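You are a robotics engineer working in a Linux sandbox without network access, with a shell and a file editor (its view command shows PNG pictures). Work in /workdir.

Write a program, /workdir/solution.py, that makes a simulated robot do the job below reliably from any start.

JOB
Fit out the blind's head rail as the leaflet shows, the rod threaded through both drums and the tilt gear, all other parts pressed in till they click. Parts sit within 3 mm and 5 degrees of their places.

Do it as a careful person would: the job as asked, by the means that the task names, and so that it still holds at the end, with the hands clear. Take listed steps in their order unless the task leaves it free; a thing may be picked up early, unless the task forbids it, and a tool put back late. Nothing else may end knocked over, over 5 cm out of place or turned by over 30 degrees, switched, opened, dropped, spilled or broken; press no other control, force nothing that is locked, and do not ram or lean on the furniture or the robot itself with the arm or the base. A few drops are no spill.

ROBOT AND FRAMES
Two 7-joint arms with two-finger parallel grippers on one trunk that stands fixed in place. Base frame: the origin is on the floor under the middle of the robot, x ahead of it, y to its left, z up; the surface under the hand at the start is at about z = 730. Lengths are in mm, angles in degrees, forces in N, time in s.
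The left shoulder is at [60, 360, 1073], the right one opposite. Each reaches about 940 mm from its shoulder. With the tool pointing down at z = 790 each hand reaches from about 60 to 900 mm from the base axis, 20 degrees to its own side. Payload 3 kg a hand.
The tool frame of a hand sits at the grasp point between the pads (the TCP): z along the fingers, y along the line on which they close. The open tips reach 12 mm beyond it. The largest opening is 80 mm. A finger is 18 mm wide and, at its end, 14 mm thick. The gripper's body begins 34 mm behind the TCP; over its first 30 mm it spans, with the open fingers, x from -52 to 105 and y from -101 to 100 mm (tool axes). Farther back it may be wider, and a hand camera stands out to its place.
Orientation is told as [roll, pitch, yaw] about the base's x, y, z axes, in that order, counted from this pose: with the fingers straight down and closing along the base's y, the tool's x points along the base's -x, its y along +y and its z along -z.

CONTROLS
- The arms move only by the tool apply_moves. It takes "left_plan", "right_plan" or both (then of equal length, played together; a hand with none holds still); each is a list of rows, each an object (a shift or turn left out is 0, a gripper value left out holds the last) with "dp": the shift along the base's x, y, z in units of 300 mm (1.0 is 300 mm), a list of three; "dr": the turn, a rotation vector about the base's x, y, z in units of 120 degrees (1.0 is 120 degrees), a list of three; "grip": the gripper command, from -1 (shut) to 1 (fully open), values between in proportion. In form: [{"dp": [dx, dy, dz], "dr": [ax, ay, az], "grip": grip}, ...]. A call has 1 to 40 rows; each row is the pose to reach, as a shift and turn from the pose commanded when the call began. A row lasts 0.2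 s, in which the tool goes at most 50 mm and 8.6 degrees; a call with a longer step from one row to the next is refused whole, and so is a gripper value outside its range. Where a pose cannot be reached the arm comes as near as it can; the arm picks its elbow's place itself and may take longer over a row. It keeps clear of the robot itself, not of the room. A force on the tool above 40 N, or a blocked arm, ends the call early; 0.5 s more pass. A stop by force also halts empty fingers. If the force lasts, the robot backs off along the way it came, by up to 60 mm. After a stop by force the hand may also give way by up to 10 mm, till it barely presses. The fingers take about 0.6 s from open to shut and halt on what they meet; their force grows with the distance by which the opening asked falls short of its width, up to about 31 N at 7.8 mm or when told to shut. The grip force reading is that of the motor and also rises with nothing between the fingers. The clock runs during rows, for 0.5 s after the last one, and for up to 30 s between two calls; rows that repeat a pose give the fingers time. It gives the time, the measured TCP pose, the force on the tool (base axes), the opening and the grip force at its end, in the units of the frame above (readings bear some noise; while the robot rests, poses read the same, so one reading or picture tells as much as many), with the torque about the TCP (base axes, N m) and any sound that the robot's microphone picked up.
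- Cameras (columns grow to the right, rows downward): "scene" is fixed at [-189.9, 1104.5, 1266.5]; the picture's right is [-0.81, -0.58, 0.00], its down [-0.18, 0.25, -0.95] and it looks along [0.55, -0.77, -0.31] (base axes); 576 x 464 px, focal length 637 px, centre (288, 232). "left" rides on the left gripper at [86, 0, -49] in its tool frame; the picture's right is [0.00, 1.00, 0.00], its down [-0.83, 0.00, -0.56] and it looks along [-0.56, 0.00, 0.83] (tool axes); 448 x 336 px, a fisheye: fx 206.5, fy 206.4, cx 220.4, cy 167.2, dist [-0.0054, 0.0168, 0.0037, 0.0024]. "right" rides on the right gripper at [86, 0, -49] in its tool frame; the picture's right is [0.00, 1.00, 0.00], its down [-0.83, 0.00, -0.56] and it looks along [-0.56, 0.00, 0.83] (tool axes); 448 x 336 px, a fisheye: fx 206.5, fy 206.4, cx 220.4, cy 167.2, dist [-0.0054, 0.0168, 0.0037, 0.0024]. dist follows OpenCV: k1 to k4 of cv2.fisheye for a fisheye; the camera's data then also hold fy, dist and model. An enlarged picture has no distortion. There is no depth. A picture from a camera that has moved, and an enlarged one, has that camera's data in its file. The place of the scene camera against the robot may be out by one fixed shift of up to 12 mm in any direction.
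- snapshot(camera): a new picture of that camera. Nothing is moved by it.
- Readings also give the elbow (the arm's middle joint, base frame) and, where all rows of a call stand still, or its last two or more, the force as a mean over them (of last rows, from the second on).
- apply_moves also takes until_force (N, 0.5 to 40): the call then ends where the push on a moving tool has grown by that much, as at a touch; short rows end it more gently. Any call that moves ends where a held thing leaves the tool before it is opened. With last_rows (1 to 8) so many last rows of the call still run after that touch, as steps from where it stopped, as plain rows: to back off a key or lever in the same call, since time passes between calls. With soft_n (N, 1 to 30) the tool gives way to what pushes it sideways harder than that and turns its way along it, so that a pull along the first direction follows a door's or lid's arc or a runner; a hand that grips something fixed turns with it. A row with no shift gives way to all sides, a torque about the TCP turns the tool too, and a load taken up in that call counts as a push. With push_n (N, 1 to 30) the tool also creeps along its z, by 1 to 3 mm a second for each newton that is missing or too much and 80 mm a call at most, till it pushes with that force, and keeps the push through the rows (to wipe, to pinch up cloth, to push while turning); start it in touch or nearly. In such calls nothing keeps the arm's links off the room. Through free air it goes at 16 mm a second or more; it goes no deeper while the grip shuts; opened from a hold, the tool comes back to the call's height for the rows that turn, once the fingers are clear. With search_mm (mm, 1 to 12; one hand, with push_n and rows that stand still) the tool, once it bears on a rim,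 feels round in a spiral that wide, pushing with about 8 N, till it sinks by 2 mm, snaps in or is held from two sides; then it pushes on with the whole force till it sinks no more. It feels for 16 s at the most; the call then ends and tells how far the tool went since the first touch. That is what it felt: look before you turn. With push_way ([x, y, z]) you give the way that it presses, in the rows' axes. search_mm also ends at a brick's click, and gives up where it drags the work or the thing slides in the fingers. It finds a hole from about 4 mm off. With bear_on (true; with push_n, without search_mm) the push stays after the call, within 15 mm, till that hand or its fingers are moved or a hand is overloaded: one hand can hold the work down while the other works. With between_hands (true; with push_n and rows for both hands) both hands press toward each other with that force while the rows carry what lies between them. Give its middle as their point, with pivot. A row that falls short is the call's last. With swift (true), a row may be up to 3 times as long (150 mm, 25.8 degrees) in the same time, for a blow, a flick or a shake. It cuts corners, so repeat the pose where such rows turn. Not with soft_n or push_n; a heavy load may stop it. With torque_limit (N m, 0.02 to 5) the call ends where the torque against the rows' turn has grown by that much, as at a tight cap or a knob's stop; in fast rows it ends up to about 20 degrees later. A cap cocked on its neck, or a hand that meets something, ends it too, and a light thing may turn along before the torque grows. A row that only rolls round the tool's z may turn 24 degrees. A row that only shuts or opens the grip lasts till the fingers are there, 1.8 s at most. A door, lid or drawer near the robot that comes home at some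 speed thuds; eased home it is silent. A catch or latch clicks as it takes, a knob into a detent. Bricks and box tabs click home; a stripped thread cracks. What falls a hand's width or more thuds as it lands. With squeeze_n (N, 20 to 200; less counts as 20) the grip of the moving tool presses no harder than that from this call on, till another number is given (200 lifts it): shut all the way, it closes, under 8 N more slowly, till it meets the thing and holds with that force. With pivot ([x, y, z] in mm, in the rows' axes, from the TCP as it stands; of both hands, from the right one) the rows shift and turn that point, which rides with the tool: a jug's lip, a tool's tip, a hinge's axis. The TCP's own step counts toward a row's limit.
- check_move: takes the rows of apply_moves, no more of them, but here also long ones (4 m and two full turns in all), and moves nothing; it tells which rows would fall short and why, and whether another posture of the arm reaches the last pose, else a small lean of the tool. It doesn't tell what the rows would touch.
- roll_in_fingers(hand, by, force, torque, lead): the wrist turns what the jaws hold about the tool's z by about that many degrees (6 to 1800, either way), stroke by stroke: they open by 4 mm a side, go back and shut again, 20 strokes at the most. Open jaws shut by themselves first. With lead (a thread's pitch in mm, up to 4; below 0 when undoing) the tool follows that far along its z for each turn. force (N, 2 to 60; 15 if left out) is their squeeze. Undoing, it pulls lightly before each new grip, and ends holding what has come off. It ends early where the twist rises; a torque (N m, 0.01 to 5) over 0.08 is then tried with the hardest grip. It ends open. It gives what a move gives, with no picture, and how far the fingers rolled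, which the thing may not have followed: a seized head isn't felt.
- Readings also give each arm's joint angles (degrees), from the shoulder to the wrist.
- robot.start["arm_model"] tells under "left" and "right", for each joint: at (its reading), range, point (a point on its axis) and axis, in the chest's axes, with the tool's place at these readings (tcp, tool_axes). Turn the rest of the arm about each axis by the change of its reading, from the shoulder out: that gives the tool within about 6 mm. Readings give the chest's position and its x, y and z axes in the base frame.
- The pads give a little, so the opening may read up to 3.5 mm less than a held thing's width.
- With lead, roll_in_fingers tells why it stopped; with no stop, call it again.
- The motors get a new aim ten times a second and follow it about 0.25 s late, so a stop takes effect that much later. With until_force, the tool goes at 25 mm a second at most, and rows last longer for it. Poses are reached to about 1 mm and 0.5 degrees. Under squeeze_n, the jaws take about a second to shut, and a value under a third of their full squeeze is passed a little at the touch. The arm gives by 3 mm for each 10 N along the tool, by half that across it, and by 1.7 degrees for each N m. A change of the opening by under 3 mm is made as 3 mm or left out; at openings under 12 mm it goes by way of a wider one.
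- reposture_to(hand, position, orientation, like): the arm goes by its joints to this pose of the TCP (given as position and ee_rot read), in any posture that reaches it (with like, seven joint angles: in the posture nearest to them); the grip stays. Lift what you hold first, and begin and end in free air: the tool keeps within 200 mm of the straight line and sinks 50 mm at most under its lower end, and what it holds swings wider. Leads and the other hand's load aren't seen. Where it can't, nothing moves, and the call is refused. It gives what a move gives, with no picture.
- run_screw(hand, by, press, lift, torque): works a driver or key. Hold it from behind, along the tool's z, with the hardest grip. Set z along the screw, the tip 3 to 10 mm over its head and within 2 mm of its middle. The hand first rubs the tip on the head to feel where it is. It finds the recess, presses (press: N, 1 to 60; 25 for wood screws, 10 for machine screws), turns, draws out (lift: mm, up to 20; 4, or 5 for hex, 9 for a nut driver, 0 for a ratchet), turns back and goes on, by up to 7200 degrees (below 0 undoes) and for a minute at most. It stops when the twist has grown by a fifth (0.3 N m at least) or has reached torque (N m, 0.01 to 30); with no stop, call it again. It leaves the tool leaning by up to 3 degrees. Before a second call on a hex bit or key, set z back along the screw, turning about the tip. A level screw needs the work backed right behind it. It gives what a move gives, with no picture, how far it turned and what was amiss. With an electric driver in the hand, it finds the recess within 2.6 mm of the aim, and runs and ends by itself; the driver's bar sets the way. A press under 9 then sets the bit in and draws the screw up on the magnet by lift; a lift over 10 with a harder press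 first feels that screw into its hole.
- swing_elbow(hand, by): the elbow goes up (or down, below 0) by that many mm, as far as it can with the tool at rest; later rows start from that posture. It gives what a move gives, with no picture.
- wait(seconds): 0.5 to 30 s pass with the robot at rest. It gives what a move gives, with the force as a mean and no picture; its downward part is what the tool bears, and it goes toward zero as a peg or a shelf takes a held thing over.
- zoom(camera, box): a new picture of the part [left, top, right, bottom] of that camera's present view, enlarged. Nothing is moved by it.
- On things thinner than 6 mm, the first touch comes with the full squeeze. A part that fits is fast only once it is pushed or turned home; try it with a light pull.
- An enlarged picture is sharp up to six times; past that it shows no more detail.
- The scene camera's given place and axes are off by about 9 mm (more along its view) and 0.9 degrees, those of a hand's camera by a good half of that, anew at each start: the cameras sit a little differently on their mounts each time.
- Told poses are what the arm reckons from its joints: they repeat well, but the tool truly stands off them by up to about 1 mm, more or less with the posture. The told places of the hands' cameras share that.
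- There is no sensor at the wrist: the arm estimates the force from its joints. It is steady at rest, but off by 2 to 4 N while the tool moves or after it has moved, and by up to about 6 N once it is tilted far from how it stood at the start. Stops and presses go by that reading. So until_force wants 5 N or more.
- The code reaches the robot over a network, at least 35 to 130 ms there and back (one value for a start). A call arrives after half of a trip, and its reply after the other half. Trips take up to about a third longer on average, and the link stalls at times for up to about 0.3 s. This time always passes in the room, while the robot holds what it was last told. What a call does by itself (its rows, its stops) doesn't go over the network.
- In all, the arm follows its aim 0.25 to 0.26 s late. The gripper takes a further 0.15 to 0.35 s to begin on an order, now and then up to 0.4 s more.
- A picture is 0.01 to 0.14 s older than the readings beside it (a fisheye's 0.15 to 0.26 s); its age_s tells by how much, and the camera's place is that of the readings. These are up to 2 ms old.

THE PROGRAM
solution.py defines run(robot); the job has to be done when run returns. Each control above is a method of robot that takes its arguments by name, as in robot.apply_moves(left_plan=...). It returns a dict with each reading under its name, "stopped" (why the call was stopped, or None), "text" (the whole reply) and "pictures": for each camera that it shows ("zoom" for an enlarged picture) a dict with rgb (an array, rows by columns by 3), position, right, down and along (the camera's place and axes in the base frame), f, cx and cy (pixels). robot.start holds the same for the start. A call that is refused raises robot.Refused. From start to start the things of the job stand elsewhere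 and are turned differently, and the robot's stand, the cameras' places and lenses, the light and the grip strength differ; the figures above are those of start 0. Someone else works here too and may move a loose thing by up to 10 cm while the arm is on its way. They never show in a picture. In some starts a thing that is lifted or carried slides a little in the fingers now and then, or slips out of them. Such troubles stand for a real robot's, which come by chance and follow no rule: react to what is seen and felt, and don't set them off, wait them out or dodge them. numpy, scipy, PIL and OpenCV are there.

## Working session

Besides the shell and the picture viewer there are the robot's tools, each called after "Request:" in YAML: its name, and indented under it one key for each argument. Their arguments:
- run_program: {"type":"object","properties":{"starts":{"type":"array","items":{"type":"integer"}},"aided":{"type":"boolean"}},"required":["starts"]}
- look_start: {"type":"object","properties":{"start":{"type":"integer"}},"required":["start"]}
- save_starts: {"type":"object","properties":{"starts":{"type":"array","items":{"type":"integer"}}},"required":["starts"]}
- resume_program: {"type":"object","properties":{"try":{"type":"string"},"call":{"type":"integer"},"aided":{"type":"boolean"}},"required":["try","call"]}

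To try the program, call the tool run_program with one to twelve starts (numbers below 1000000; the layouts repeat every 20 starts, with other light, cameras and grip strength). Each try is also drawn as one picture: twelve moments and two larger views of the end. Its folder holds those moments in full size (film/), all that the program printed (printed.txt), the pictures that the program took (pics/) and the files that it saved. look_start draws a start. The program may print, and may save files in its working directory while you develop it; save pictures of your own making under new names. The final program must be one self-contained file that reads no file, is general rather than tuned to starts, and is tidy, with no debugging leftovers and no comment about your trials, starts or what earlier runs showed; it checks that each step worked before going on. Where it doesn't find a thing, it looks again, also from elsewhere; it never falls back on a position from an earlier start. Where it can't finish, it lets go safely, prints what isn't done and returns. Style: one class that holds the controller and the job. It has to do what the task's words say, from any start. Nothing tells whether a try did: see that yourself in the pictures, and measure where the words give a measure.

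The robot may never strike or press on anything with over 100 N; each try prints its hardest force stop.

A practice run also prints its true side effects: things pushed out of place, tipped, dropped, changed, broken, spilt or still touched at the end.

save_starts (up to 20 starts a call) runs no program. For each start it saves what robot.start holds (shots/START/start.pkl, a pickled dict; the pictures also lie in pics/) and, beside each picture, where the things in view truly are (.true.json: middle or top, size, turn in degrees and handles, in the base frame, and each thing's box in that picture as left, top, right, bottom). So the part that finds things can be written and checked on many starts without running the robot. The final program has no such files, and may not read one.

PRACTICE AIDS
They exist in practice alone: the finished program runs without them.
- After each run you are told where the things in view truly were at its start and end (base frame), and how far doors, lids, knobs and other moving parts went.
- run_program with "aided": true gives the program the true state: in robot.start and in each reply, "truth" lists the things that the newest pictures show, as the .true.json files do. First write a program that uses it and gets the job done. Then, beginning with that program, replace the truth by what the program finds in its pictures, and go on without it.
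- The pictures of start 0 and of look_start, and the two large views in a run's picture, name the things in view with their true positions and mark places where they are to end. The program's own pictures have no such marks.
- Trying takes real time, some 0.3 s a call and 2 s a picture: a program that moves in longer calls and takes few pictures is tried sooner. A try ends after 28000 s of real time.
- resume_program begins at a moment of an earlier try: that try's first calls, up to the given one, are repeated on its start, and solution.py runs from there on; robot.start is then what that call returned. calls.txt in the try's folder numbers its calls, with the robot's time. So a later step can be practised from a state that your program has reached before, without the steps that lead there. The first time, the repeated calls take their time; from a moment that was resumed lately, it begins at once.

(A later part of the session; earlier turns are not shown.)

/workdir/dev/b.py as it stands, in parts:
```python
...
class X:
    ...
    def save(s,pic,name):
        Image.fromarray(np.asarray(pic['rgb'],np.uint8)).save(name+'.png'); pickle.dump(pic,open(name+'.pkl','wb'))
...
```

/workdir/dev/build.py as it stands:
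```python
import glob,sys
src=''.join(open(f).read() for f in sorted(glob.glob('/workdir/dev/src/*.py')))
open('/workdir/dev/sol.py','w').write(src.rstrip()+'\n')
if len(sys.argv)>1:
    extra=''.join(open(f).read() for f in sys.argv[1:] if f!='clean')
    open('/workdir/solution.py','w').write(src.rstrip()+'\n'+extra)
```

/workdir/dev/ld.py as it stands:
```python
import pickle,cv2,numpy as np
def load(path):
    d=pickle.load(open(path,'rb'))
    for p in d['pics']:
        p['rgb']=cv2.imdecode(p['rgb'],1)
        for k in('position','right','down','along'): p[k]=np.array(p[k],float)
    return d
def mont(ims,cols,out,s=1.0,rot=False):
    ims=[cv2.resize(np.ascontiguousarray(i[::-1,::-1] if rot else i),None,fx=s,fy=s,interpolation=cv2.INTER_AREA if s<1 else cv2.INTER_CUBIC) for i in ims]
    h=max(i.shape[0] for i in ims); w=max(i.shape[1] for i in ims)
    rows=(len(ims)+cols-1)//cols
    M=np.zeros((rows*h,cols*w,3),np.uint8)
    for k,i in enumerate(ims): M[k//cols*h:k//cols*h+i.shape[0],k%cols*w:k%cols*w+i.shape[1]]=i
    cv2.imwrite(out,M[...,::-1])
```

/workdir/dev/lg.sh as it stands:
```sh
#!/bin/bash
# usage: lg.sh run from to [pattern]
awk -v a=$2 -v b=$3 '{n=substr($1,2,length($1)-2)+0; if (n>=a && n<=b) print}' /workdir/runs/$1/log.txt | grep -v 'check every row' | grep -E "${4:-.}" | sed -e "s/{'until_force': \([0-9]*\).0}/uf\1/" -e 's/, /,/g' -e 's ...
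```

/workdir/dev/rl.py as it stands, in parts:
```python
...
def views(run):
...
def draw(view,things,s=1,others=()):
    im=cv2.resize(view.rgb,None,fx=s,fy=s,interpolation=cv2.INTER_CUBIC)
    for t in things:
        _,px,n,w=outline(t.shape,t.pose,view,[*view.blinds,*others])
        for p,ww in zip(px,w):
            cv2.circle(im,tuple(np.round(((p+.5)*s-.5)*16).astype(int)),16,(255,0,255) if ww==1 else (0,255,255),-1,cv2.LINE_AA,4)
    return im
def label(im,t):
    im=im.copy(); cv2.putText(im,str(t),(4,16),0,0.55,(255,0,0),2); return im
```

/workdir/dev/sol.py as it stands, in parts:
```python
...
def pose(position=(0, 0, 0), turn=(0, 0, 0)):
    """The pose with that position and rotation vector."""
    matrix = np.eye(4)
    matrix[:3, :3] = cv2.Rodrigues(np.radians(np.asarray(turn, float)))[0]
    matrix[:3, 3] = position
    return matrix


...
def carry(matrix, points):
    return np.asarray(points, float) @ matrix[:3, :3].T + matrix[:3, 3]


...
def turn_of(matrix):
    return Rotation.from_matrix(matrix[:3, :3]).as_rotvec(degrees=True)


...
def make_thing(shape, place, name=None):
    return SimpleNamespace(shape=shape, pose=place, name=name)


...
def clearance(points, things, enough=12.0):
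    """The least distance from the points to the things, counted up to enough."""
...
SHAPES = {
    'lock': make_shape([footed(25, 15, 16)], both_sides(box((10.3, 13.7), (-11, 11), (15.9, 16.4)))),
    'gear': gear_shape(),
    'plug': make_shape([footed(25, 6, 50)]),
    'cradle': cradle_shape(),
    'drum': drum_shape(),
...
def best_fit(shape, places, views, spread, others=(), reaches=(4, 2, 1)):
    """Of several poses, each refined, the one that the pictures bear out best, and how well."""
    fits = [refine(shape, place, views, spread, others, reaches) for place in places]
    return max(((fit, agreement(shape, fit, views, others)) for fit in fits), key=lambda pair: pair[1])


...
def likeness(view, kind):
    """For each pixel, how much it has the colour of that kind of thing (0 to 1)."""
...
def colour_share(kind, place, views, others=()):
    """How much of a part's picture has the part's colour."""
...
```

```bash
cd /workdir && python3 dev/sm.py 018; W=220 bash dev/lg.sh 018_start49 30 56
```

```text
018_start43  |24 lo* |63 ge* |78 pl g89* mf1.19@93 |93 cr* |108 cr* |124 dr |140 dr |154 ro 202.6 208.8 210.0 |211 br* |227 pl* real 1054 sim 479.2
018_start44  |24 lo* |63 geuu MOVE MOVE* |105 pl* |121 cr* |136 cr* |151 dr |167 dr |180 ro 204.0 209.1 210.2 |228 br* |243 pl* real 1203 sim 529.9
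018_start46  |24 lo g58* |62 geuuu* |83 pl* |98 cruu* |117 cr* |132 dr |148 dr |162 rouuuu g195 g217 g220 g223 g226 LIMIT@228 LIMIT@228 !228: tilt rod: the right hand was stopped: stopped in row 2 (riguuuuuuuu g271 g293 g296 !298: tilt rod: it does not show where it is helduuuuuu 201.9 208.8uuuuu 209.8 |368 br* |384 pl* real 1773 sim 709.6
018_start49  |24 lo oor@48 oor@48 oor@48 !48: cord lock: the left hand was stopped: out of reach oor@49 oor@49 oor@49 !49: cord lock: the left hand was stopped: out of reach oor@50 oor@50 oor@50 !50: cord lock: the left hand was stopped: out of reach oor@51 oor@51 oor@51 !51: cord lock: the left hand was stopped: out of reach oor@52 oor@52 oor@52 !52: cord lock: the left hand was stopped: out of reach oor@53 oor@53 oor@53 !53: cord lock: the left hand was stopped: out of reach oor@54 oor@54 oor@54 !54: cord lock: the left hand was stopped: out of reach !54: Stopped: the cord lock could not be fitted !55: Not done: cord lock, tilt gear, end plug, drum cradle, drum real 327 sim 142.4
018_start50  |24 lo* |64 ge* |80 pl* |95 cr MOVE* |121 cr* |136 dr |152 dr |167 ro 211.6 211.1 208.6 210.2 |217 br* |232 pl* real 1236 sim 494.0
018_start51  |24 lo* mf0.68@61 |61 ge !64: tilt gear: it is no longer where it was found* |87 pl* |102 cr* |117 cr* |132 dr |147 dr |163 ro 203.6 208.8 209.5 |222 br* |238 pl* real 1063 sim 456.7
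[30] best_fit -> (<[447.9,-11.9,748.2] [0.1,0.1,0.3]>,0.94) 0.9s
[30] identify brace [449.81,-7.37,758.0] -> (<[447.9,-11.9,748.2] [0.1,0.1,0.3]>,0.94) 1.3s
[30] likely_spots -> ([439.81,-377.37,758.0],[219.81,-217.37,758.0],[449.81,-252.37,758.0],[594.81,232.63,758.0],[449.81,-167.37,758.0]) 0.7s
[31] best_fit -> (<[444.2,-388.4,730.0] [0.0,0.0,18.0]>,0.00) 0.2s
[31] best_fit -> (<[441.7,-379.3,745.3] [88.7,13.3,11.7]>,0.68) 0.3s
[31] best_fit -> (<[441.5,-381.3,742.0] [2.4,3.4,15.2]>,0.76) 0.7s
[31] identify lock [439.81,-377.37,758.0] -> (None,0.00) 2.5s
[32] best_fit -> (<[212.0,-210.0,748.0] [5.8,6.9,90.2]>,0.24) 0.2s
[32] best_fit -> (<[226.5,-208.9,766.0] [76.4,-77.5,-58.5]>,0.30) 0.3s
[32] best_fit -> (<[221.0,-212.5,740.7] [36.3,-45.5,-73.5]>,0.64) 0.7s
[32] identify lock [219.81,-217.37,758.0] -> (<[221.0,-212.5,740.7] [36.3,-45.5,-73.5]>,0.64) 2.6s
[34] best_fit -> (<[448.0,-253.3,752.2] [2.6,5.3,86.2]>,0.47) 0.6s
[34] best_fit -> (<[450.3,-258.4,756.2] [-69.5,60.5,70.8]>,0.51) 0.7s
[34] best_fit -> (<[449.7,-254.4,742.1] [23.5,15.7,-105.1]>,0.43) 2.2s
[34] identify lock [449.81,-252.37,758.0] -> (None,0.00) 6.4s
[36] best_fit -> (<[595.8,238.2,735.3] [-6.0,-6.5,102.0]>,0.28) 0.5s
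[36] best_fit -> (<[581.1,228.1,754.5] [-14.8,83.4,16.1]>,0.48) 0.7s
[36] best_fit -> (<[616.9,246.8,752.9] [12.9,-12.3,-70.4]>,0.36) 1.6s
[36] identify lock [594.81,232.63,758.0] -> (None,0.00) 4.8s
[38] identify lock [449.81,-167.37,758.0] -> (None,0.00) 0.0s
[38] likely_spots -> ([449.81,-167.37,758.0],[449.81,-257.37,758.0],[529.81,312.63,758.0],[534.81,-382.37,758.0],[434.81,177.63,758.0],[444.81,-377.37,758.0]) 0.8s
[38] best_fit -> (<[448.5,-166.7,749.5] [0.2,-0.2,0.2]>,0.80) 0.7s
[38] identify drum [449.81,-167.37,758.0] -> (<[448.5,-166.7,749.5] [0.2,-0.2,0.2]>,0.80) 1.0s
[38] best_fit -> (<[448.6,-251.2,749.7] [0.2,1.6,-179.9]>,0.76) 0.7s
[38] identify drum [449.81,-257.37,758.0] -> (<[448.6,-251.2,749.7] [0.2,1.6,-179.9]>,0.76) 1.2s
[38] likely_spots -> ([514.81,387.63,758.0],[594.81,237.63,758.0],[429.81,182.63,758.0],[534.81,-382.37,758.0],[444.81,-377.37,758.0]) 0.7s
[40] best_fit -> (<[506.4,391.8,748.8] [-1.6,-0.3,92.3]>,0.31) 1.0s
[40] best_fit -> (<[505.1,388.8,802.5] [127.8,-126.0,3.0]>,0.30) 1.1s
[40] best_fit -> (<[510.9,384.9,749.1] [-18.5,-30.9,-78.7]>,0.32) 2.7s
[40] identify gear [514.81,387.63,758.0] -> (<[506.4,391.8,748.8] [-1.6,-0.3,92.3]>,0.31) 8.4s
[40] best_fit -> (<[606.2,238.3,730.2] [-0.0,0.7,20.1]>,0.92) 0.8s
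[40] identify gear [594.81,237.63,758.0] -> (<[606.2,238.3,730.2] [-0.0,0.7,20.1]>,0.92) 1.1s
[40] likely_spots -> ([534.81,-382.37,758.0],[434.81,177.63,758.0],[534.81,312.63,758.0],[514.81,382.63,758.0],[569.81,-402.37,758.0],[444.81,-377.37,758.0]) 0.7s
[42] best_fit -> (<[531.1,-372.0,747.2] [0.6,-1.3,-179.7]>,0.94) 0.7s
[42] identify plug [534.81,-382.37,758.0] -> (<[531.1,-372.0,747.2] [0.6,-1.3,-179.7]>,0.94) 1.1s
[44] best_fit -> (<[443.0,191.4,748.5] [-3.1,-4.9,138.7]>,0.33) 0.6s
[44] best_fit -> (<[451.1,162.3,748.3] [46.1,-95.2,-101.9]>,0.51) 0.8s
[44] best_fit -> (<[445.7,191.9,738.1] [29.4,-20.7,-35.5]>,0.51) 1.8s
[44] identify plug [434.81,177.63,758.0] -> (<[443.0,191.4,748.5] [-3.1,-4.9,138.7]>,0.33) 5.4s
[46] best_fit -> (<[529.2,307.5,749.2] [0.3,-0.0,0.3]>,0.92) 0.7s
[46] identify plug [534.81,312.63,758.0] -> (<[529.2,307.5,749.2] [0.3,-0.0,0.3]>,0.92) 1.1s
[46] likely_spots -> ([434.81,177.63,758.0],[514.81,387.63,758.0],[394.81,182.63,758.0],[444.81,-377.37,758.0],[554.81,392.63,758.0],[519.81,427.63,758.0]) 0.8s
[46] best_fit -> (<[432.6,179.1,749.2] [0.4,-0.2,139.0]>,0.87) 0.9s
[46] identify cradle [434.81,177.63,758.0] -> (<[432.6,179.1,749.2] [0.4,-0.2,139.0]>,0.87) 1.2s
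[46] best_fit -> (<[524.6,396.8,738.8] [-24.5,-6.1,27.3]>,0.81) 1.1s
[46] identify cradle [514.81,387.63,758.0] -> (<[524.6,396.8,738.8] [-24.5,-6.1,27.3]>,0.81) 1.5s
[46] FOUND rod [543.23,-33.87,763.0] [-0.0,-0.0,0.22] 0
[46] FOUND brace [448.02,-12.01,773.0] [0.0,0.0,0.22] 0
[46] FOUND lock [214.5,-212.36,745.42] [36.26,-45.55,-73.53] 0
[46] FOUND drum [448.48,-167.24,765.0] [0.0,-0.0,0.1] 0
[46] FOUND drum [448.67,-252.27,765.0] [-0.0,0.0,-179.92] 0
[46] FOUND gear [606.58,238.49,755.0] [-0.0,0.0,20.01] 0
[46] FOUND plug [530.65,-370.8,773.0] [-0.0,0.0,180.0] 0
[46] FOUND plug [529.41,307.89,773.0] [0.0,0.0,0.32] 0
[46] FOUND cradle [432.7,179.27,769.25] [0.0,-0.0,139.01] 0
[46] FOUND cradle [520.45,404.7,758.03] [-24.49,-6.09,27.32] 0
[46] choose -> None 0.2s
[46] choose -> {hand=left grip={pose=<[0.0,15.0,17.0] [116.4,116.4,-20.5]> width=50.00 cost=0.70} opening=64.00} 1.2s
[47] t105.9 R n9 p[579.9,-482.1,1039.5] r[0.0,-0.1,-0.1] F[-1.1,-0.4,0.3] o79.9 
[48] t112.4 L n30 p[193.2,-194.1,847.6] r[12.8,30.4,-164.0] F[0.4,0.7,0.6] o64.0 ['left hand out of reach,approached as far as the arm can: row 29 (row 29: the arm would meet the other arm; short by 15.0 mm and 5.0 degre
[48] rearrange RAISED the left hand was stopped: out of reach
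[48] PRINT cord lock: the left hand was stopped: out of reach
[48] choose -> None 0.3s
[48] choose -> {hand=left grip={pose=<[0.0,15.0,17.0] [116.4,116.4,-20.5]> width=50.00 cost=0.70} opening=64.00} 1.2s
[49] t115.4 L n2 p[193.3,-193.7,847.5] r[12.9,30.3,-163.9] F[0.4,0.9,0.4] o64.0 ['left hand out of reach,approached as far as the arm can: row 1 (row 1: the arm would meet the other arm; short by 15.0 mm and 5.0 degrees)
[49] rearrange RAISED the left hand was stopped: out of reach
[49] PRINT cord lock: the left hand was stopped: out of reach
[49] choose -> None 0.3s
[49] choose -> {hand=left grip={pose=<[0.0,15.0,17.0] [119.3,119.3,-15.7]> width=50.00 cost=0.70} opening=64.00} 1.7s
[50] t119.2 L n3 p[193.3,-193.8,847.5] r[12.9,30.3,-163.9] F[0.6,0.9,0.4] o64.0 ['left hand out of reach,approached as far as the arm can: row 1 (row 1: the arm would meet the other arm; short by 9.0 mm and 4.0 degrees)'
[50] rearrange RAISED the left hand was stopped: out of reach
[50] PRINT cord lock: the left hand was stopped: out of reach
[50] choose -> None 0.2s
[50] choose -> {hand=left grip={pose=<[0.0,15.0,20.0] [113.4,113.4,-25.1]> width=50.00 cost=0.77} opening=64.00} 2.1s
[51] t123.2 L n3 p[193.3,-193.8,847.5] r[12.9,30.3,-163.9] F[0.4,0.9,0.3] o64.0 ['left hand out of reach,approached as far as the arm can: row 1 (row 1: the arm would meet the other arm; short by 7.0 mm and 3.0 degrees)'
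[51] rearrange RAISED the left hand was stopped: out of reach
[51] PRINT cord lock: the left hand was stopped: out of reach
[51] choose -> None 0.2s
[51] choose -> {hand=left grip={pose=<[0.0,15.0,17.0] [116.4,116.4,-20.5]> width=50.00 cost=0.70} opening=64.00} 2.1s
[52] t127.1 L n2 p[193.3,-193.8,847.5] r[12.9,30.3,-163.9] F[0.4,0.8,0.5] o64.0 ['left hand out of reach,approached as far as the arm can: row 1 (row 1: the arm would meet the other arm; short by 15.0 mm and 5.0 degrees)
[52] rearrange RAISED the left hand was stopped: out of reach
[52] PRINT cord lock: the left hand was stopped: out of reach
[52] choose -> None 0.3s
[52] choose -> {hand=left grip={pose=<[0.0,15.0,17.0] [122.0,122.0,-10.7]> width=50.00 cost=0.72} opening=64.00} 2.6s
[53] t131.8 L n3 p[193.3,-193.8,847.5] r[12.9,30.3,-163.9] F[0.7,0.8,0.7] o64.0 ['left hand out of reach,approached as far as the arm can: row 1 (row 1: the arm would meet the other arm; short by 11.0 mm and 6.0 degrees)
[53] rearrange RAISED the left hand was stopped: out of reach
[53] PRINT cord lock: the left hand was stopped: out of reach
[53] choose -> None 0.2s
[53] choose -> {hand=left grip={pose=<[0.0,15.0,17.0] [116.4,116.4,-20.5]> width=50.00 cost=0.70} opening=64.00} 2.5s
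[54] t136.3 L n2 p[193.3,-193.8,847.5] r[12.9,30.3,-163.9] F[0.6,0.8,0.4] o64.0 ['left hand out of reach,approached as far as the arm can: row 1 (row 1: the arm would meet the other arm; short by 15.0 mm and 5.0 degrees)
[54] rearrange RAISED the left hand was stopped: out of reach
[54] PRINT cord lock: the left hand was stopped: out of reach
[54] PRINT Stopped: the cord lock could not be fitted
[55] t142.4 L n27 p[579.9,510.9,1040.0] r[0.3,0.0,0.1] F[0.3,0.9,-1.2] o64.0 
[55] PRINT Not done: cord lock,tilt gear,end plug,drum cradle,drum cradle,tape drum,tape drum,tilt rod,centre brace,end plug
[55] real 327 sim 142.4
```

```bash
cd /workdir && cat dev/src/30_vision.py
```

```text
# ---------------------------------------------------------------- matching shapes to pictures

SLACK = 0.8


def project(view, points):
    """Pixel positions of points of the base frame."""
    x, y, z = ((np.asarray(points, float) - view.eye[:3, 3]) @ view.eye[:3, :3]).T
    if view.lens is None:
        scale = 1 / np.maximum(z, 1e-3)
    else:
        radius = np.maximum(np.hypot(x, y), 1e-9)
        angle = np.arctan2(radius, z)
        scale = angle * np.polyval([*view.lens[::-1], 1], angle ** 2) / radius
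    return np.stack([view.centre[0] + view.focal[0] * x * scale, view.centre[1] + view.focal[1] * y * scale], -1)


def in_frame(view, pixels, margin=3):
    inside = np.all((pixels > margin) & (pixels < np.array(view.rgb.shape[1::-1]) - 1 - margin), axis=-1)
    return inside if view.lens is None else inside & (np.linalg.norm(pixels - view.centre, axis=-1) < 1.05 * view.focal[0])


def pixels_per_mm(view, point):
    return view.focal[0] / length(point - view.eye[:3, 3])


def sample(image, pixels):
    """The image's values at an array (rows by columns by 2) of pixel positions."""
    return cv2.remap(image, np.asarray(pixels, np.float32), None, cv2.INTER_LINEAR)


def edge_tensor(rgb):
    """The colour gradient's products (xx, xy, yy), in units of the picture's grain."""
    smooth = cv2.GaussianBlur(rgb.astype(np.float32), (0, 0), 1.0)
    gx, gy = (cv2.Sobel(smooth, -1, *order, scale=1 / 8) for order in ((1, 0), (0, 1)))
    tensor = np.dstack([(gx * gx).sum(2), (gx * gy).sum(2), (gy * gy).sum(2)])
    grain = np.sqrt(np.percentile(tensor[..., 0] + tensor[..., 2], 40))
    return tensor / np.float32(1.2 + 1.5 * grain) ** 2


def edge_strength(tensor, nx, ny):
    """The strength of edges that run square to the direction (nx, ny)."""
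    xx, xy, yy = np.moveaxis(tensor, -1, 0)
    across = xx * nx * nx + 2 * xy * nx * ny + yy * ny * ny
    return np.sqrt(np.maximum(across - 3 * (xx + yy - across), 0))


def outline(shape, place, view, others=(), every=1):
    """The edge points of a shape that show in a view, their pixels, pixel normals and weights."""
    eye = view.eye[:3, 3]
    point, tangent, one, other = shape.edges[::every].transpose(1, 0, 2)
    toward = carry(inverse(place), eye) - point
    front, back = np.sum(one * toward, axis=1) > 0, np.sum(other * toward, axis=1) > 0
    rim = front != back
    shown = rim | (front & shape.sharp[::every])
    point, tangent, rim = point[shown], tangent[shown], rim[shown]
    pixels = project(view, carry(place, point))
    run = project(view, carry(place, point + tangent)) - pixels
    size = np.linalg.norm(run, axis=1)
    shown = in_frame(view, pixels) & (size > 0.3 * pixels_per_mm(view, carry(place, shape.middle)))
    for thing in [make_thing(shape, place), *others]:
        shown[shown] = ~hidden(thing, carry(place, point[shown]), eye)
    normals = run[shown, ::-1] * (1, -1) / size[shown, None]
    return point[shown], pixels[shown], normals, np.where(rim[shown], 1.0, 0.35)


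def edges_near(view, pixels, normals, reach):
    """Offsets along the normals, and how clearly an edge lies at each (0 to 1)."""
    offsets = np.arange(-np.ceil(reach) - 1, np.ceil(reach) + 2)
    tensor = sample(view.tensor, pixels[:, None] + offsets[:, None] * normals[:, None])
    strength = edge_strength(tensor, normals[:, :1], normals[:, 1:])
    before, here, after = strength[:, :-2], strength[:, 1:-1], strength[:, 2:]
    peak = (here > before) & (here >= after) & (here > 0.7)
    exact = offsets[1:-1] + 0.5 * (before - after) / np.minimum(before - 2 * here + after, -1e-6)
    return exact, np.where(peak, here / (here + 1.5), 0)


def support(shape, place, view, others=()):
    """The weight of the shape's edge points that have an edge in the picture, and of all that show."""
    _, pixels, normals, weights = outline(shape, place, view, [*view.blinds, *others])
    if len(pixels) == 0:
        return np.zeros(2)
    tolerance = max(1.2, 0.6 * pixels_per_mm(view, carry(place, shape.middle)))
    offsets, clearness = edges_near(view, pixels, normals, tolerance + 1)
    found = np.max(clearness * (np.abs(offsets) < tolerance), axis=1)
    return np.array([weights @ np.minimum(2 * found, 1), weights.sum()])


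def agreement(shape, place, views, others=()):
    """The share of the shape's edges that the pictures bear out."""
    places = [refine(shape, place, [view], (SLACK,) * 3 + (0,) * 3, others, (2, 1)) for view in views] if views[1:] else [place]
    found, shown = sum(support(shape, own, view, others) for own, view in zip(places, views))
    return found / (shown + 3)


def fit_edges(sightings, spread, reaches, start=None):
    """The numbers that lay shapes' edges on those of the pictures.

    A sighting is (shape, view, placed, others): placed(numbers) is the shape's pose and the others
    may hide it. spread tells how far from zero each number is expected; reaches, how far (mm)
    edges are sought in each round.
    """
    numbers = np.zeros(len(spread)) if start is None else np.array(start, float)
    prior = np.diag(1 / np.square(np.maximum(spread, 1e-3)))
    for reach in reaches:
        lines = []
        for shape, view, placed, others in sightings:
            place = placed(numbers)
            points, pixels, normals, weights = outline(shape, place, view, others)
            if len(points) < 5:
                continue
            scale = pixels_per_mm(view, carry(place, points.mean(0)))
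            width = max(reach * scale, 2.0)
            slopes = [np.sum((project(view, carry(placed(numbers + step), points)) - pixels) * normals, axis=1) * 100
                      for step in np.eye(len(numbers)) / 100]
            lines.append((np.transpose(slopes), *edges_near(view, pixels, normals, width),
                          weights / ((0.8 * scale) ** 2 + 2), width))
        change = np.zeros(len(numbers))
        for narrowing in (0.6, 0.5, 0.4, 0.35):
            matrix, target = prior.copy(), -prior @ numbers
            for slopes, offsets, clearness, weights, width in lines:
                belief = clearness * np.exp(-0.5 * ((offsets - (slopes @ change)[:, None]) / (narrowing * width)) ** 2)
                best = np.arange(len(belief)), belief.argmax(axis=1)
                weighted = slopes.T * belief[best] * weights
                matrix += weighted @ slopes
                target += weighted @ offsets[best]
            change = np.linalg.solve(matrix, target)
        numbers = numbers + change
    return numbers


def refine(shape, place, views, spread, others=(), reaches=(4, 2, 1), slack=SLACK):
    """A pose improved by edges. spread: its doubt along and about its own axes, at its middle.

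    Of several views each may be out by the slack, as the arm stands a little off its told pose.
    """
    centred, back = place @ pose(shape.middle), pose(-shape.middle)

    def placed(numbers, own=slice(0)):
        return centred @ pose(numbers[:3] + numbers[own].reshape(-1, 3).sum(0), numbers[3:6]) @ back

    sightings = [(shape, view, lambda n, k=k: placed(n, slice(6 + 3 * k, 9 + 3 * k)), [*view.blinds, *others])
                 for k, view in enumerate(views)]
    return placed(fit_edges(sightings, [*spread] + [slack] * 3 * len(views) * (len(views) > 1), reaches))


def best_fit(shape, places, views, spread, others=(), reaches=(4, 2, 1)):
    """Of several poses, each refined, the one that the pictures bear out best, and how well."""
    fits = [refine(shape, place, views, spread, others, reaches) for place in places]
    return max(((fit, agreement(shape, fit, views, others)) for fit in fits), key=lambda pair: pair[1])


# ---------------------------------------------------------------- colours

TINTS = {  # log(red / green), log(blue / green), their spreads, and the range of brightness
    'board': (-0.45, -0.23, 0.20, 0.16, 0, 255),
    'table': (0.17, -0.27, 0.13, 0.15, 70, 255),
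    'lock': (0.55, -0.42, 0.22, 0.26, 15, 190),
    'gear': (0.07, -0.02, 0.13, 0.11, 0, 85),
    'plug': (0.04, -0.08, 0.08, 0.08, 105, 255),
    'cradle': (0.04, 0.00, 0.10, 0.09, 30, 205),
    'drum': (0.08, -0.25, 0.10, 0.13, 110, 255),
    'brace': (-0.60, 0.55, 0.40, 0.35, 0, 255),
    'rod': (0.15, -0.95, 0.22, 0.45, 30, 255),
    'leaflet': (0.05, -0.05, 0.06, 0.06, 150, 255),
}


def tints(rgb):
    logs = np.log(cv2.GaussianBlur(rgb.astype(np.float32), (0, 0), 0.8) + 6)
    return logs[..., ::2] - logs[..., 1:2]


def likeness(view, kind):
    """For each pixel, how much it has the colour of that kind of thing (0 to 1)."""
    if kind not in view.colours:
        red, blue, red_spread, blue_spread, darkest, brightest = TINTS[kind]
        off = np.sum(np.square((tints(view.rgb) - view.cast - (red, blue)) / (red_spread, blue_spread)), axis=2)
        grey = view.rgb.mean(axis=2)
        lit = np.clip((grey - darkest) / 20 + 1, 0, 1) * np.clip((brightest - grey) / 20 + 1, 0, 1)
        view.colours[kind] = (lit / (1 + off ** 3 / 3)).astype(np.float32)
    return view.colours[kind]


def cast_of(view):
    """A camera's colour cast, from the green of the board."""
    green = tints(view.rgb)[likeness(view, 'board') > 0.8]
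    return np.median(green, axis=0) - TINTS['board'][:2] if len(green) > 500 else np.zeros(2)


# ---------------------------------------------------------------- searching

SURE = 0.76


def seen_from_above(view, image, xs, ys, z):
    """An image of a view laid on the level z, with rows along x and columns along y."""
    grid = np.stack(np.broadcast_arrays(xs[:, None], ys, z), -1)
    return sample(image.astype(np.float32), project(view, grid.reshape(-1, 3)).reshape(len(xs), len(ys), 2))


def search(shape, places, shifts, views, others=(), kind=None, cell=2.0, keep=8):
    """The best of the given poses, each moved by the best of the shifts, by edges and colour."""
    anchor = carry(places[0], shape.middle)
    inside = shape.middle + 0.9 * (shape.skin[::max(1, len(shape.skin) // 40)] - shape.middle)
    scores = np.zeros((len(places), len(shifts)))
    for view in views:
        zoom = min(1.0, 1 / (cell * pixels_per_mm(view, anchor)))
        moves = np.round((project(view, anchor + shifts) - project(view, [anchor])) * zoom).astype(int)
        pad = np.abs(moves).max()
        grow = np.ones((2 * int(1 / zoom) + 1,) * 2, np.uint8)
        layers = [cv2.dilate(edge_strength(view.tensor, np.cos(a), np.sin(a)).astype(np.float32), grow)
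                  for a in np.arange(12) * np.pi / 12]
        layers = [layer / (layer + 2) for layer in layers] + ([likeness(view, kind)] if kind else [])
        layers = np.array([cv2.resize(cv2.GaussianBlur(layer, (0, 0), 0.7 / zoom), None, fx=zoom, fy=zoom,
                                      interpolation=cv2.INTER_AREA) for layer in layers])
        windows = sliding_window_view(np.pad(layers, ((0, 0), (pad, pad), (pad, pad))), (2 * pad + 1,) * 2, (1, 2))
        corner = np.array(layers.shape[:0:-1]) - 1
        for score, place in zip(scores, places):
            _, pixels, normals, weights = outline(shape, place, view, others, every=2)
            bins = np.round(np.arctan2(normals[:, 1], normals[:, 0]) / np.pi * 12).astype(int) % 12
            weights = weights / (weights.sum() + 3)
            if kind:
                pixels = np.vstack([pixels, project(view, carry(place, inside))])
                bins = np.append(bins, [12] * len(inside))
                weights = np.append(weights, [0.5 / len(inside)] * len(inside))
            columns, rows = np.clip(((pixels + 0.5) * zoom).astype(int), 0, corner).T
            total = np.tensordot(weights.astype(np.float32), windows[bins, rows, columns], 1)
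            score += total[moves[:, 1] + pad, moves[:, 0] + pad]
    return [shifted(places[i], shifts[scores[i].argmax()]) for i in np.argsort(-scores.max(axis=1))[:keep]]


def shift_grid(span, step, levels=(0,)):
    side = np.arange(-span, span + step / 2, step)
    return box(side, side, levels)


def board_from(views):
    """The pose of the green board, from its outline on its own level; None if it doesn't show."""
    xs, ys = np.arange(0, 1100, 4.0), np.arange(-900, 900, 4.0)
    green = np.max([seen_from_above(view, likeness(view, 'board'), xs, ys, BOARD_Z) for view in views], axis=0) > 0.5
    green = cv2.morphologyEx(green.astype(np.uint8), cv2.MORPH_OPEN, np.ones((3, 3), np.uint8))
    count, labels, stats, _ = cv2.connectedComponentsWithStats(cv2.dilate(green, np.ones((5, 5), np.uint8)))
    if count < 2:
        return None
    rows, columns = np.nonzero(green & (labels == 1 + stats[1:, cv2.CC_STAT_AREA].argmax()))
    middle, sides, turn = cv2.minAreaRect(np.column_stack([xs[rows], ys[columns]]).astype(np.float32))
    if np.any(np.abs(np.sort(sides) - (SHAPES['board'].high - SHAPES['board'].low)[:2]) > 40):
        return None
    turn += 90 * (sides[0] > sides[1])
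    return pose((*middle, BOARD_Z), (0, 0, (turn + 90) % 180 - 90))


def plan_view(views, kind, xs, ys, z, known=()):
    """For each view, where on the level z it shows that kind's colour; NaN where it shows a known thing."""
    grid, layers = box(xs, ys, (z,)), []
    for view in views:
        eye = view.eye[:3, 3]
        shown = in_frame(view, project(view, grid))
        for thing in [*view.blinds, *known]:
            foot = min(z, carry(thing.pose, thing.shape.corners)[:, 2].min() + 1)
            shown[shown] = ~hidden(thing, eye + (grid[shown] - eye) * (eye[2] - foot) / (eye[2] - z), eye)
        shown = cv2.erode(shown.reshape(len(xs), len(ys)).astype(np.uint8), np.ones((3, 3), np.uint8))
        layers.append(np.where(shown, seen_from_above(view, likeness(view, kind), xs, ys, z), np.nan))
    return np.array(layers, np.float32)


def most(layers):
    return np.nan_to_num(np.fmax.reduce(layers))


def area_round(board, margin, step):
    corners = carry(board.pose, board.shape.pieces[0])
    return [np.arange(corners[:, k].min() - margin, corners[:, k].max() + margin, step) for k in (0, 1)]


def likely_spots(views, kind, board, known, number):
    """The spots where something unknown stands on the board or the table, those of that kind's colour first."""
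    xs, ys = area_round(board, 170, 5.0)
    z = BOARD_Z + 10
    beyond = np.abs(carry(inverse(board.pose), box(xs, ys, (z,)))[:, :2]) - board.shape.high[:2]
    beyond = beyond.max(axis=1).reshape(len(xs), len(ys))
    green, wood = (plan_view(views, name, xs, ys, z) for name in ('board', 'table'))
    ground = np.minimum(green + wood * (beyond > -22), 1)
    colour = plan_view(views, kind, xs, ys, z, known)
    unknown = 1 - ground + 0 * colour
    nearest = np.argmin([np.abs(ys - view.eye[1, 3]) for view in views], axis=0)
    standing = np.nan_to_num(np.fmin.reduce(unknown) + np.choose(nearest, unknown)) * (0.3 + most(colour)) / 2
    explained = np.maximum(most(ground), 0.9 * np.isnan(colour).all(axis=0), dtype=np.float32)
    radius = np.hypot(*np.mgrid[-14:15, -14:15]) * 5.0
    inside, ring = (np.float32(mask / mask.sum()) for mask in (radius < 21, (radius > 45) & (radius < 70)))
    score = cv2.filter2D(standing, -1, inside) * np.clip(2.5 * cv2.filter2D(explained, -1, ring) - 1, 0, 1) ** 2
    score, spots = cv2.GaussianBlur(score / (1 + np.maximum(beyond / 60, 0) ** 2), (0, 0), 1), []
    while len(spots) < number and score.max() > 0.015:
        row, column = np.unravel_index(score.argmax(), score.shape)
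        spots.append(np.array([xs[row], ys[column], z]))
        cv2.circle(score, (int(column), int(row)), 8, 0, -1)
    return spots


def lying_turns(kind):
    """The ways that a part may lie, in groups from the most to the least likely."""
    flat = [(0, 0, 0)] if kind == 'drum' else [(90, 0, 0), (0, 90, 0), (0, 180, 0)]
    heights = 1 - (np.arange(260) + 0.5) / 130
    slanted = [np.degrees(np.arccos(z)) * np.array([np.cos(2.4 * k), np.sin(2.4 * k), 0])
               for k, z in enumerate(heights) if np.cos(2.4 * k) > 0]
    for tilts, step in (([(0, 0, 0)], 6), (flat, 9), (slanted[:20], 13), (slanted[20:], 15)):
        yield [pose(turn=(0, 0, yaw)) @ pose(turn=tilt) for tilt in tilts
               for yaw in range(0, 360 if np.any(tilt) else 180, step)]


def resting(shape, turn, spot, level):
    """The pose with that turn whose middle is over the spot and whose lowest corner is on the level."""
    middle = carry(turn, shape.middle)
    return shifted(turn, (spot[0] - middle[0], spot[1] - middle[1], level - carry(turn, shape.corners)[:, 2].min()))


def colour_share(kind, place, views, others=()):
    """How much of a part's picture has the part's colour."""
    shape, values = SHAPES[kind], [0.0]
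    points = carry(place, shape.middle + 0.9 * (shape.skin[::3] - shape.middle))
    for view in views:
        shown = in_frame(view, project(view, points))
        for thing in [*view.blinds, *others]:
            shown[shown] = ~hidden(thing, points[shown], view.eye[:3, 3])
        if shown.any():
            values += list(sample(likeness(view, kind), project(view, points[shown])[None])[0])
    return float(np.mean(values))


def shows_colour(view, kind, spot):
    """Whether a patch of that kind's colour shows near the spot."""
    patch = max(3, round(12 * pixels_per_mm(view, spot)))
    pixels = project(view, spot + shift_grid(24, 6, (-15, 5, 25)))
    return sample(cv2.blur(likeness(view, kind), (patch, patch)), pixels[None]).max() > 0.35


def identify(kind, spot, views, others, groups=3):
    """The pose of a part of that kind near the spot, and how well the views bear it out."""
    shape, best = SHAPES[kind], (None, 0.0)
    if not any(shows_colour(view, kind, spot) for view in views):
        return best
    shifts = shift_grid(33, 2.2, (0, TABLE_Z - BOARD_Z) if groups < 4 else range(-18, 45, 9))
    for turns in itertools.islice(lying_turns(kind), groups):
        places = search(shape, [resting(shape, turn, spot, BOARD_Z) for turn in turns], shifts, views,
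                        kind=kind, keep=5 + len(turns) // 50)
        place, score = best_fit(shape, places, views, (4, 4, 4, 6, 6, 6), others, (6, 4, 3, 2, 1.5, 1))
        stands = abs(clearance(carry(place, shape.skin), [thing for thing in others if thing.name != 'rests'])) < 6.5
        if score > best[1] + 0.03 and stands and colour_share(kind, place, views, others) > 0.3:
            best = place, score
        if best[1] > SURE:
            break
    if best[1] and kind in LOOK_ALIKE:
        twin = min((best[0] @ pose(shape.middle, (0, roll, 0)) @ pose(-shape.middle) for roll in LOOK_ALIKE[kind]), key=tilt_of)
        if tilt_of(twin) < 20:
            upright = best_fit(shape, [twin], views, (3,) * 6, others, (3, 2, 1.5, 1))
            best = (upright[0], max(upright[1], best[1])) if upright[1] > best[1] - 0.15 else best
    return best


def leaflet_from(views, board):
    """The pose of the leaning leaflet, from the foot of its white sheet, and how clear that is."""
    xs, ys = area_round(board, 450, 5.0)
    white, table = (most(plan_view(views, name, xs, ys, TABLE_Z)) for name in ('leaflet', 'table'))
    x, y = np.mgrid[-56:57, -56:57] * 5.0
    best = (-1.0, None)
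    for yaw in np.radians(np.arange(-45, 46, 2)):
        ahead, aside = x * np.cos(yaw) + y * np.sin(yaw), np.abs(y * np.cos(yaw) - x * np.sin(yaw))
        sheet = (ahead > 0) & (ahead < 35) & (aside < 210)
        around = (ahead > -35) & (ahead < 25) & (aside < 260) & ~sheet
        score = cv2.filter2D(white - table, -1, np.float32(sheet / sheet.sum() - around / around.sum()))
        row, column = np.unravel_index(score.argmax(), score.shape)
        best = max(best, (score.max(), pose((xs[row], ys[column], TABLE_Z), (0, 0, np.degrees(yaw)))), key=lambda b: b[0])
    return refine(SHAPES['leaflet'], best[1], views, (5, 10, 0, 0, 0, 2), [board], (16, 10, 6, 4)), best[0]


def rod_from(views, board, known):
    """The pose of the level rod, from the longest line of its colour; None if there is none."""
    xs, ys = area_round(board, 170, 3.0)
    z = BOARD_Z + 15
    rows, columns = np.nonzero(most(plan_view(views, 'rod', xs, ys, z, known)) > 0.4)
    points, best = np.column_stack([xs[rows], ys[columns]]), (0, None)
    for yaw in range(-90, 90) if len(points) else ():
        turn = pose(turn=(0, 0, yaw))
        across, along = (points @ turn[:2, :2]).T
        counts, lines = np.histogram(across, np.arange(across.min() - 3, across.max() + 9, 3))
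        near = np.abs(across - lines[np.convolve(counts, (1, 1, 1), 'same').argmax()] - 1.5) < 6
        near &= np.abs(along - np.median(along[near])) < ROD_HALF + 60
        filled = len(np.unique(along[near] // 10)) + near.sum() / 100
        if filled > best[0]:
            best = filled, turn @ pose((across[near].mean(), np.percentile(along[near], (1, 99)).mean(), z))
    return best[1] if best[0] > 24 else None


def rod_on_colour(places, views):
    """Of many poses of the rod, the one whose axis has most of the rod's colour in the views."""
    places = np.array(places)
    points = places[:, None, :3, 3] + np.linspace(-ROD_HALF, ROD_HALF, 50)[:, None] * places[:, None, :3, 1]
    scores = 0
    for view in views:
        colour = cv2.GaussianBlur(likeness(view, 'rod'), (0, 0), 4)
        scores += sample(colour, project(view, points.reshape(-1, 3)).reshape(len(places), -1, 2)).mean(axis=1)
    return places[scores.argmax()]


def rod_end(view, place, end):
    """How much farther along the rod's y the view shows that end of it (1 or -1) than the pose has it."""
    tip = carry(place, (0, end * ROD_HALF, 0))
    across = np.cross(place[:3, 1], tip - view.eye[:3, 3])
    steps, sides = np.arange(-45, 45, 0.25), np.arange(-10, 10.1, 0.25)
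    points = tip + end * steps[:, None, None] * place[:3, 1] + sides[:, None] * across / length(across)
    strip = sample(view.rgb.astype(np.float32), project(view, points.reshape(-1, 3)).reshape(len(steps), len(sides), 2))
    yellow = strip[..., :2].min(axis=2) - strip[..., 2]
    yellow -= np.maximum(*(np.median(yellow[:, side * sides > 5], axis=1, keepdims=True) for side in (-1, 1)))
    along, aside = np.mgrid[-48:49, -24:25] * 0.25
    outside = np.maximum(along, np.abs(aside) - np.minimum(1 - 0.38 * along, 3.2))
    steps, allowed = steps[48:-48], 0
    for width, weights, ceiling in ((12.0, np.abs(aside) < 3.2, 35), (1.2, along > -7, 65)):
        inner, outer = (weights * (side * outside > 0) * (np.abs(outside) < width) for side in (-1, 1))
        kernel = np.float32(inner / inner.sum() - outer / outer.sum())
        scores = cv2.matchTemplate(np.clip(yellow, 0, ceiling), kernel, cv2.TM_CCORR)
        best = steps[np.argmax(scores.max(axis=1) + allowed)]
        allowed = np.where(np.abs(steps - best) < 3, 0, -np.inf)
    return end * best


def settle(kind, place, views, others):
    """A found pose made exact with the knowledge that a level part rests on the board or the table."""
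    shape = SHAPES[kind]
    if kind in ROUND:
        place = rolled_upright(shape, place)
    upright = np.arange(3) == np.abs(place[2, :3]).argmax()
    up = place[:3, :3] @ (upright * np.sign(place[2, :3]))
    turn = pose(turn=np.degrees(np.cross(up, (0, 0, 1)))) @ shifted(place, -place[:3, 3])
    levels = [resting(shape, turn, carry(place, shape.middle), level) for level in (TABLE_Z, BOARD_Z)]
    level = min(levels, key=lambda one: length(one[:3, 3] - place[:3, 3]))
    if angle_between(up, (0, 0, 1)) > 5 or length(carry(level, shape.middle) - carry(place, shape.middle)) > 5:
        return place
    return refine(shape, level, views, (*(3 * ~upright), *(3 * upright)), others, (3, 2, 1, 1))


def rolled_upright(shape, place):
    """The same pose of a round thing, rolled about its axis so that its z points as far up as it can."""
    roll = np.degrees(np.arctan2(place[2, 0], place[2, 2]))
    return place @ pose(shape.middle, (0, roll, 0)) @ pose(-shape.middle)
```

```bash
cd /workdir && cat dev/src/20_models.py dev/rl.py dev/replay.py; ls runs/018_start49 runs/018_start49/pics | head -60
```

```text
# ---------------------------------------------------------------- the things of the job
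# A part's frame has its origin under its middle, y along the rail (toward the gear) and z up.

TABLE_Z = 730.0
BOARD_Z = 748.0
WALL_Y = -600.0
FLOOR = 3.0
ROD_HEIGHT = 23.0
ROD_HALF = 209.0
RAIL_ON_BOARD = (-80.0, 130.0, 0.0)
THICKNESS = {'lock': 30, 'gear': 34, 'plug': 12, 'cradle': 46, 'brace': 20}
ROUND = ('drum', 'rod')
LOOK_ALIKE = {'lock': (180,), 'plug': (90, 180, 270)}  # rolls that hardly change how a part looks
SEARCH_ORDER = ('rod', 'brace', 'lock', 'drum', 'gear', 'plug', 'cradle')
SEATS = [('plug', 219), ('gear', 180), ('cradle', 95), ('brace', 0), ('cradle', -95), ('lock', -175), ('plug', -219)]
STEPS = [('lock', -175), ('gear', 180), ('plug', 219), ('cradle', 95), ('cradle', -95), ('drum', 95), ('drum', -95),
         ('rod', 0), ('brace', 0), ('plug', -219)]
NAMES = {'lock': 'cord lock', 'gear': 'tilt gear', 'plug': 'end plug', 'cradle': 'drum cradle', 'drum': 'tape drum',
         'rod': 'tilt rod', 'brace': 'centre brace'}


def rail_shape():
    walls = both_sides(prism([(25.9, 0), (28.5, 0), (28.5, 40), (27.9, 40), (25.9, 38)], (-230, 230)))
    ribs, patches = [], []
    for kind, y in SEATS:
        half = THICKNESS[kind] / 2
        rib = np.vstack([box((-15, 15), (half + 0.4, half + 4.4), (FLOOR, 9)),
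                         box((-14, 14), (half + 1.9, half + 2.9), (10.5,))])
        ribs += [piece + (0, y, 0) for piece in both_sides(rib, 1)]
        if kind != 'plug':
            patches.append(box((-12, 12), (y - half + 2, y + half - 2), (FLOOR - 0.1, FLOOR + 0.2)))
    return make_shape(walls + [box((-25.9, 25.9), (-230, 230), (0, FLOOR))], patches, ribs, spacing=3)


def rests_shape():
    """The blocks on the board that hold the rail, the drums and the rod."""
    jig = both_sides(box((29, 41), (-151, 151), (0, 8))) + both_sides(box((-16, 16), (231, 245), (0, 10)), 1)
    chocks = [piece + (28, y, 0) for y in (-135, -220) for piece in both_sides(box((12, 20), (-15, 15), (0, 8)))]
    forks = both_sides(box((110, 132), (103, 117), (0, 24)), 1)
    return make_shape([], plain=[piece + RAIL_ON_BOARD for piece in jig] + chocks + forks, spacing=8)


def table_shape():
    """The table under the board and the wall at its right end."""
    top = box((-600, 600), (WALL_Y, 1200), (TABLE_Z - BOARD_Z - 40, TABLE_Z - BOARD_Z))
    return make_shape([], plain=[top, box((-600, 600), (WALL_Y - 100, WALL_Y), (-40, 800))], spacing=400)


def gear_shape():
    body = np.vstack([footed(25, 17, 39), box((-14, 14), (-17, 17), (50,))])
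    funnels = both_sides(lathe([(16.9, 10), (17.2, 10)], ROD_HEIGHT), 1)
    spot = lathe([(49.9, 6), (50.2, 6)], sides=12)[:, [0, 2, 1]]
    return make_shape([body], funnels + [spot])


def cradle_shape():
    sections = [[(7.8, 3), (25, 3), (25, 42.5), (11.5, 42.5), (7.8, 31.5)],
                [(3.3, 3), (7.8, 3), (7.8, 19), (3.3, 14.5)]]
    plate = [half for section in sections for half in both_sides(prism(section, (18, 23)))]
    plate.append(box((-3.3, 3.3), (18, 23), (3, 14.5)))
    return make_shape([footed(25, 23, 3)] + [side for piece in plate for side in both_sides(piece, 1)])


def brace_shape():
    leg = prism([(8, 32), (8, 6), (14, 0), (23, 0), (25, 2), (25, 32)], (-10, 10))
    return make_shape(both_sides(leg) + [box((-25, 25), (-10, 10), (32, 50))])


def drum_shape():
    ends = [lathe([(11.5, 15.5), (12.5, 17), (15.5, 17), (17, 15)], 17), lathe([(17, 7.5), (25, 7.5)], 17, 14)]
    return make_shape([lathe([(-11.5, 15.5), (11.5, 15.5)], 17)] + [side for end in ends for side in both_sides(end, 1)],
                      both_sides(lathe([(24.9, 6), (25.2, 6)], 17, 14), 1))


def finger_shape():
    finger = [box((-9, 9), (0, 14.3), (-5.5, 12)),
              np.vstack([box((-9, 9), (6, 14.3), (-5.5,)), box((-11, 11), (18, 26), (-22,))]),
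              box((-12, 12), (18, 26), (-34, -22))]
    return make_shape(finger, spacing=1.6)


def pads_shape():
    """The black pads of the fully open fingers."""
    pad = np.vstack([box((-9, 9), (40, 48), (-5.5,)), box((-9, 9), (40, 49), (-5, 7.5)),
                     box((-7.7, 7.7), (40, 49), (10.3,)), box((-5, 5), (40, 49), (12,))])
    return make_shape(both_sides(pad, 1), spacing=1.0)


def palm_shape():
    body = np.vstack([box((-12, 12), (-102, 102), (-34,)), box((-21, 21), (-102, 102), (-55, -110))])
    return make_shape([], plain=[body, box((-52, -28), (-16, 16), (-85, -44)),
                                 lathe([(-230, 50), (-105, 50)])[:, [0, 2, 1]]], spacing=3.5)


SHAPES = {
    'lock': make_shape([footed(25, 15, 16)], both_sides(box((10.3, 13.7), (-11, 11), (15.9, 16.4)))),
    'gear': gear_shape(),
    'plug': make_shape([footed(25, 6, 50)]),
    'cradle': cradle_shape(),
    'drum': drum_shape(),
    'brace': brace_shape(),
    'rod': make_shape([lathe([(-ROD_HALF, 1), (6 - ROD_HALF, 3.25), (ROD_HALF - 6, 3.25), (ROD_HALF, 1)], sides=24)]),
    'rail': rail_shape(),
    'board': make_shape([box((-155, 155), (-400, 400), (TABLE_Z - BOARD_Z, 0))], spacing=8),
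    'rests': rests_shape(),
    'table': table_shape(),
    'leaflet': make_shape([prism([(0, 0), (135, 265), (136, 264), (1, 0)], (-210, 210))], spacing=8,
                          plain=[prism([(20, 0), (135, 240), (193, 0)], (-200, 200))]),
    'finger': finger_shape(),
    'pads': pads_shape(),
    'palm': palm_shape(),
    'camera': make_shape([], plain=[box((75, 113), (-14, 14), (-85, -46))], spacing=3.5),
}

"""Load a recorded run and rebuild its views."""
import sys; sys.path.insert(0,'/workdir/dev')
import pickle, numpy as np, cv2
from sol import *
from ld import mont
def calls(run):
    L=pickle.load(open(f'/workdir/runs/{run}/calls.pkl','rb'))
    for n,k,o in L:
        for p in (o.get('pictures') or {}).values():
            p['rgb']=cv2.imdecode(p['rgb'],1)
    return L
class Fake:
    def __init__(s,start): s.start=start
def views(run):
    L=calls(run); st=pickle.load(open(f'/workdir/runs/{run}/state.pkl','rb'))
    job=RailFitter(Fake(L[0][2])); job.mounts=st['mounts']; job.casts=st['casts']
    V={}
    for i,(n,k,o) in enumerate(L):
        if n=='apply_moves' and 'refused' not in o: job.readings=o
        if n in('snapshot','zoom') and 'refused' not in o:
            V[i]=job.view_of(k['camera'],o['pictures'][k['camera'] if n=='snapshot' else 'zoom']); V[i].hand=k['camera']; V[i].kind=n
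    return V,st,L
def draw(view,things,s=1,others=()):
    im=cv2.resize(view.rgb,None,fx=s,fy=s,interpolation=cv2.INTER_CUBIC)
    for t in things:
        _,px,n,w=outline(t.shape,t.pose,view,[*view.blinds,*others])
        for p,ww in zip(px,w):
            cv2.circle(im,tuple(np.round(((p+.5)*s-.5)*16).astype(int)),16,(255,0,255) if ww==1 else (0,255,255),-1,cv2.LINE_AA,4)
    return im
def label(im,t):
    im=im.copy(); cv2.putText(im,str(t),(4,16),0,0.55,(255,0,0),2); return im
"""Replay a recorded run through the program (as long as it makes the same kinds of calls)."""
from rl import *
import sol
class Done(Exception): pass
class Player:
    class Refused(Exception): pass
    def __init__(s,L,i): s.L=L; s.i=i; s.start=L[0][2]
    def __getattr__(s,name):
        def call(**kw):
            s.i+=1
            if s.i>=len(s.L) or s.L[s.i][0]!=name: raise Done(f'{s.i} {name}')
            o=s.L[s.i][2]
            if 'refused' in o: raise s.Refused(o['refused'])
            return o
        return call
def job_at(run,step):
    """job restored at the beginning of that step number"""
    L=calls(run); st=pickle.load(open(f'/workdir/runs/{run}/state.pkl','rb'))
    i,s=list(st['states'].items())[step]
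    job=RailFitter(Player(L,i))
    mk=lambda T:[make_thing(SHAPES[t[0]],np.array(t[1]),t[0]) for t in T]
    job.mounts,job.casts,job.steps=s['mounts'],s['casts'],s['steps']
    job.fixtures,job.loose,job.fitted=mk(s['things']),mk(s['loose']),mk(s['fitted'])
    job.board,job.rail,job.rests,job.table=job.fixtures[:4]
    job.lenses={h:SimpleNamespace(rgb=np.zeros((336,448,3),np.uint8),**w) for h,w in s['lenses'].items()}
    job.readings=s['readings']
    return job
runs/018_start49:
calls.pkl
calls.txt
film
film.png
log.txt
pics
printed.txt
solution.py
state.pkl

runs/018_start49/pics:
000_left.json
000_left.png
000_right.json
000_right.png
000_scene.json
000_scene.png
003_left.json
003_left.png
004_right.json
004_right.png
005_left.json
005_left.png
006_right.json
006_right.png
010_zoom.json
010_zoom.png
013_zoom.json
013_zoom.png
015_zoom.json
015_zoom.png
018_zoom.json
018_zoom.png
022_zoom.json
022_zoom.png
025_zoom.json
025_zoom.png
027_zoom.json
027_zoom.png
030_zoom.json
030_zoom.png
034_left.json
034_left.png
035_right.json
035_right.png
036_zoom.json
036_zoom.png
038_zoom.json
038_zoom.png
039_zoom.json
039_zoom.png
040_zoom.json
040_zoom.png
041_zoom.json
041_zoom.png
043_zoom.json
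043_zoom.png
044_zoom.json
044_zoom.png
```

```bash
cd /workdir/dev && python3 build.py >/dev/null; cat > t14.py <<'E'
from rl import *
V,st,L=views('018_start49')
print(list(V))
th=[make_thing(SHAPES[t[0]],np.array(t[1]),t[0]) for t in st['things']]
v=V[31]
spot=np.array([439.81,-377.37,758.0])
p=pose((441,-380,748),(0,0,17))
p2,sc=best_fit(SHAPES['lock'],[p],[v],(3,3,0.5,1,1,5),th,(3,2,1.5,1))
print(p2[:3,3],turn_of(p2),sc,colour_share('lock',p2,[v],th))
bad=pose((441.5,-381.3,742.0),(2.4,3.4,15.2))
print(colour_share('lock',bad,[v],th), clearance(carry(bad,SHAPES['lock'].skin),[t for t in th if t.name!='rests']))
ims=[label(draw(v,[make_thing(SHAPES['lock'],p2)]),31),label(v.rgb,31),label(np.uint8(255*np.dstack([likeness(v,'lock')]*3)),'lock'),label(V[32].rgb,32),label(V[26].rgb,26) if 26 in V else label(V[27].rgb,27),label(V[27].rgb,27)]
import PIL.Image as I
ims=[cv2.resize(i,(448,448)) if i.shape[0]==i.shape[1] else cv2.resize(i,(448,448)) for i in ims]
I.fromarray(np.vstack([np.hstack(ims[:3]),np.hstack(ims[3:])])).save('out/b.png')
E
python3 t14.py
```

```text
[3, 4, 5, 6, 9, 11, 13, 15, 18, 20, 22, 24, 27, 28, 29, 30, 31, 32, 33, 34, 35, 36, 37, 38, 39, 40, 41, 42, 43, 44, 45, 46]
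[ 442.10002054 -377.98838358  747.92536875] [-0.10413229  0.30812874 16.41717913] 0.8188976377952752 0.8434254085519709
0.8773469517253479 -7.909283031838413
```

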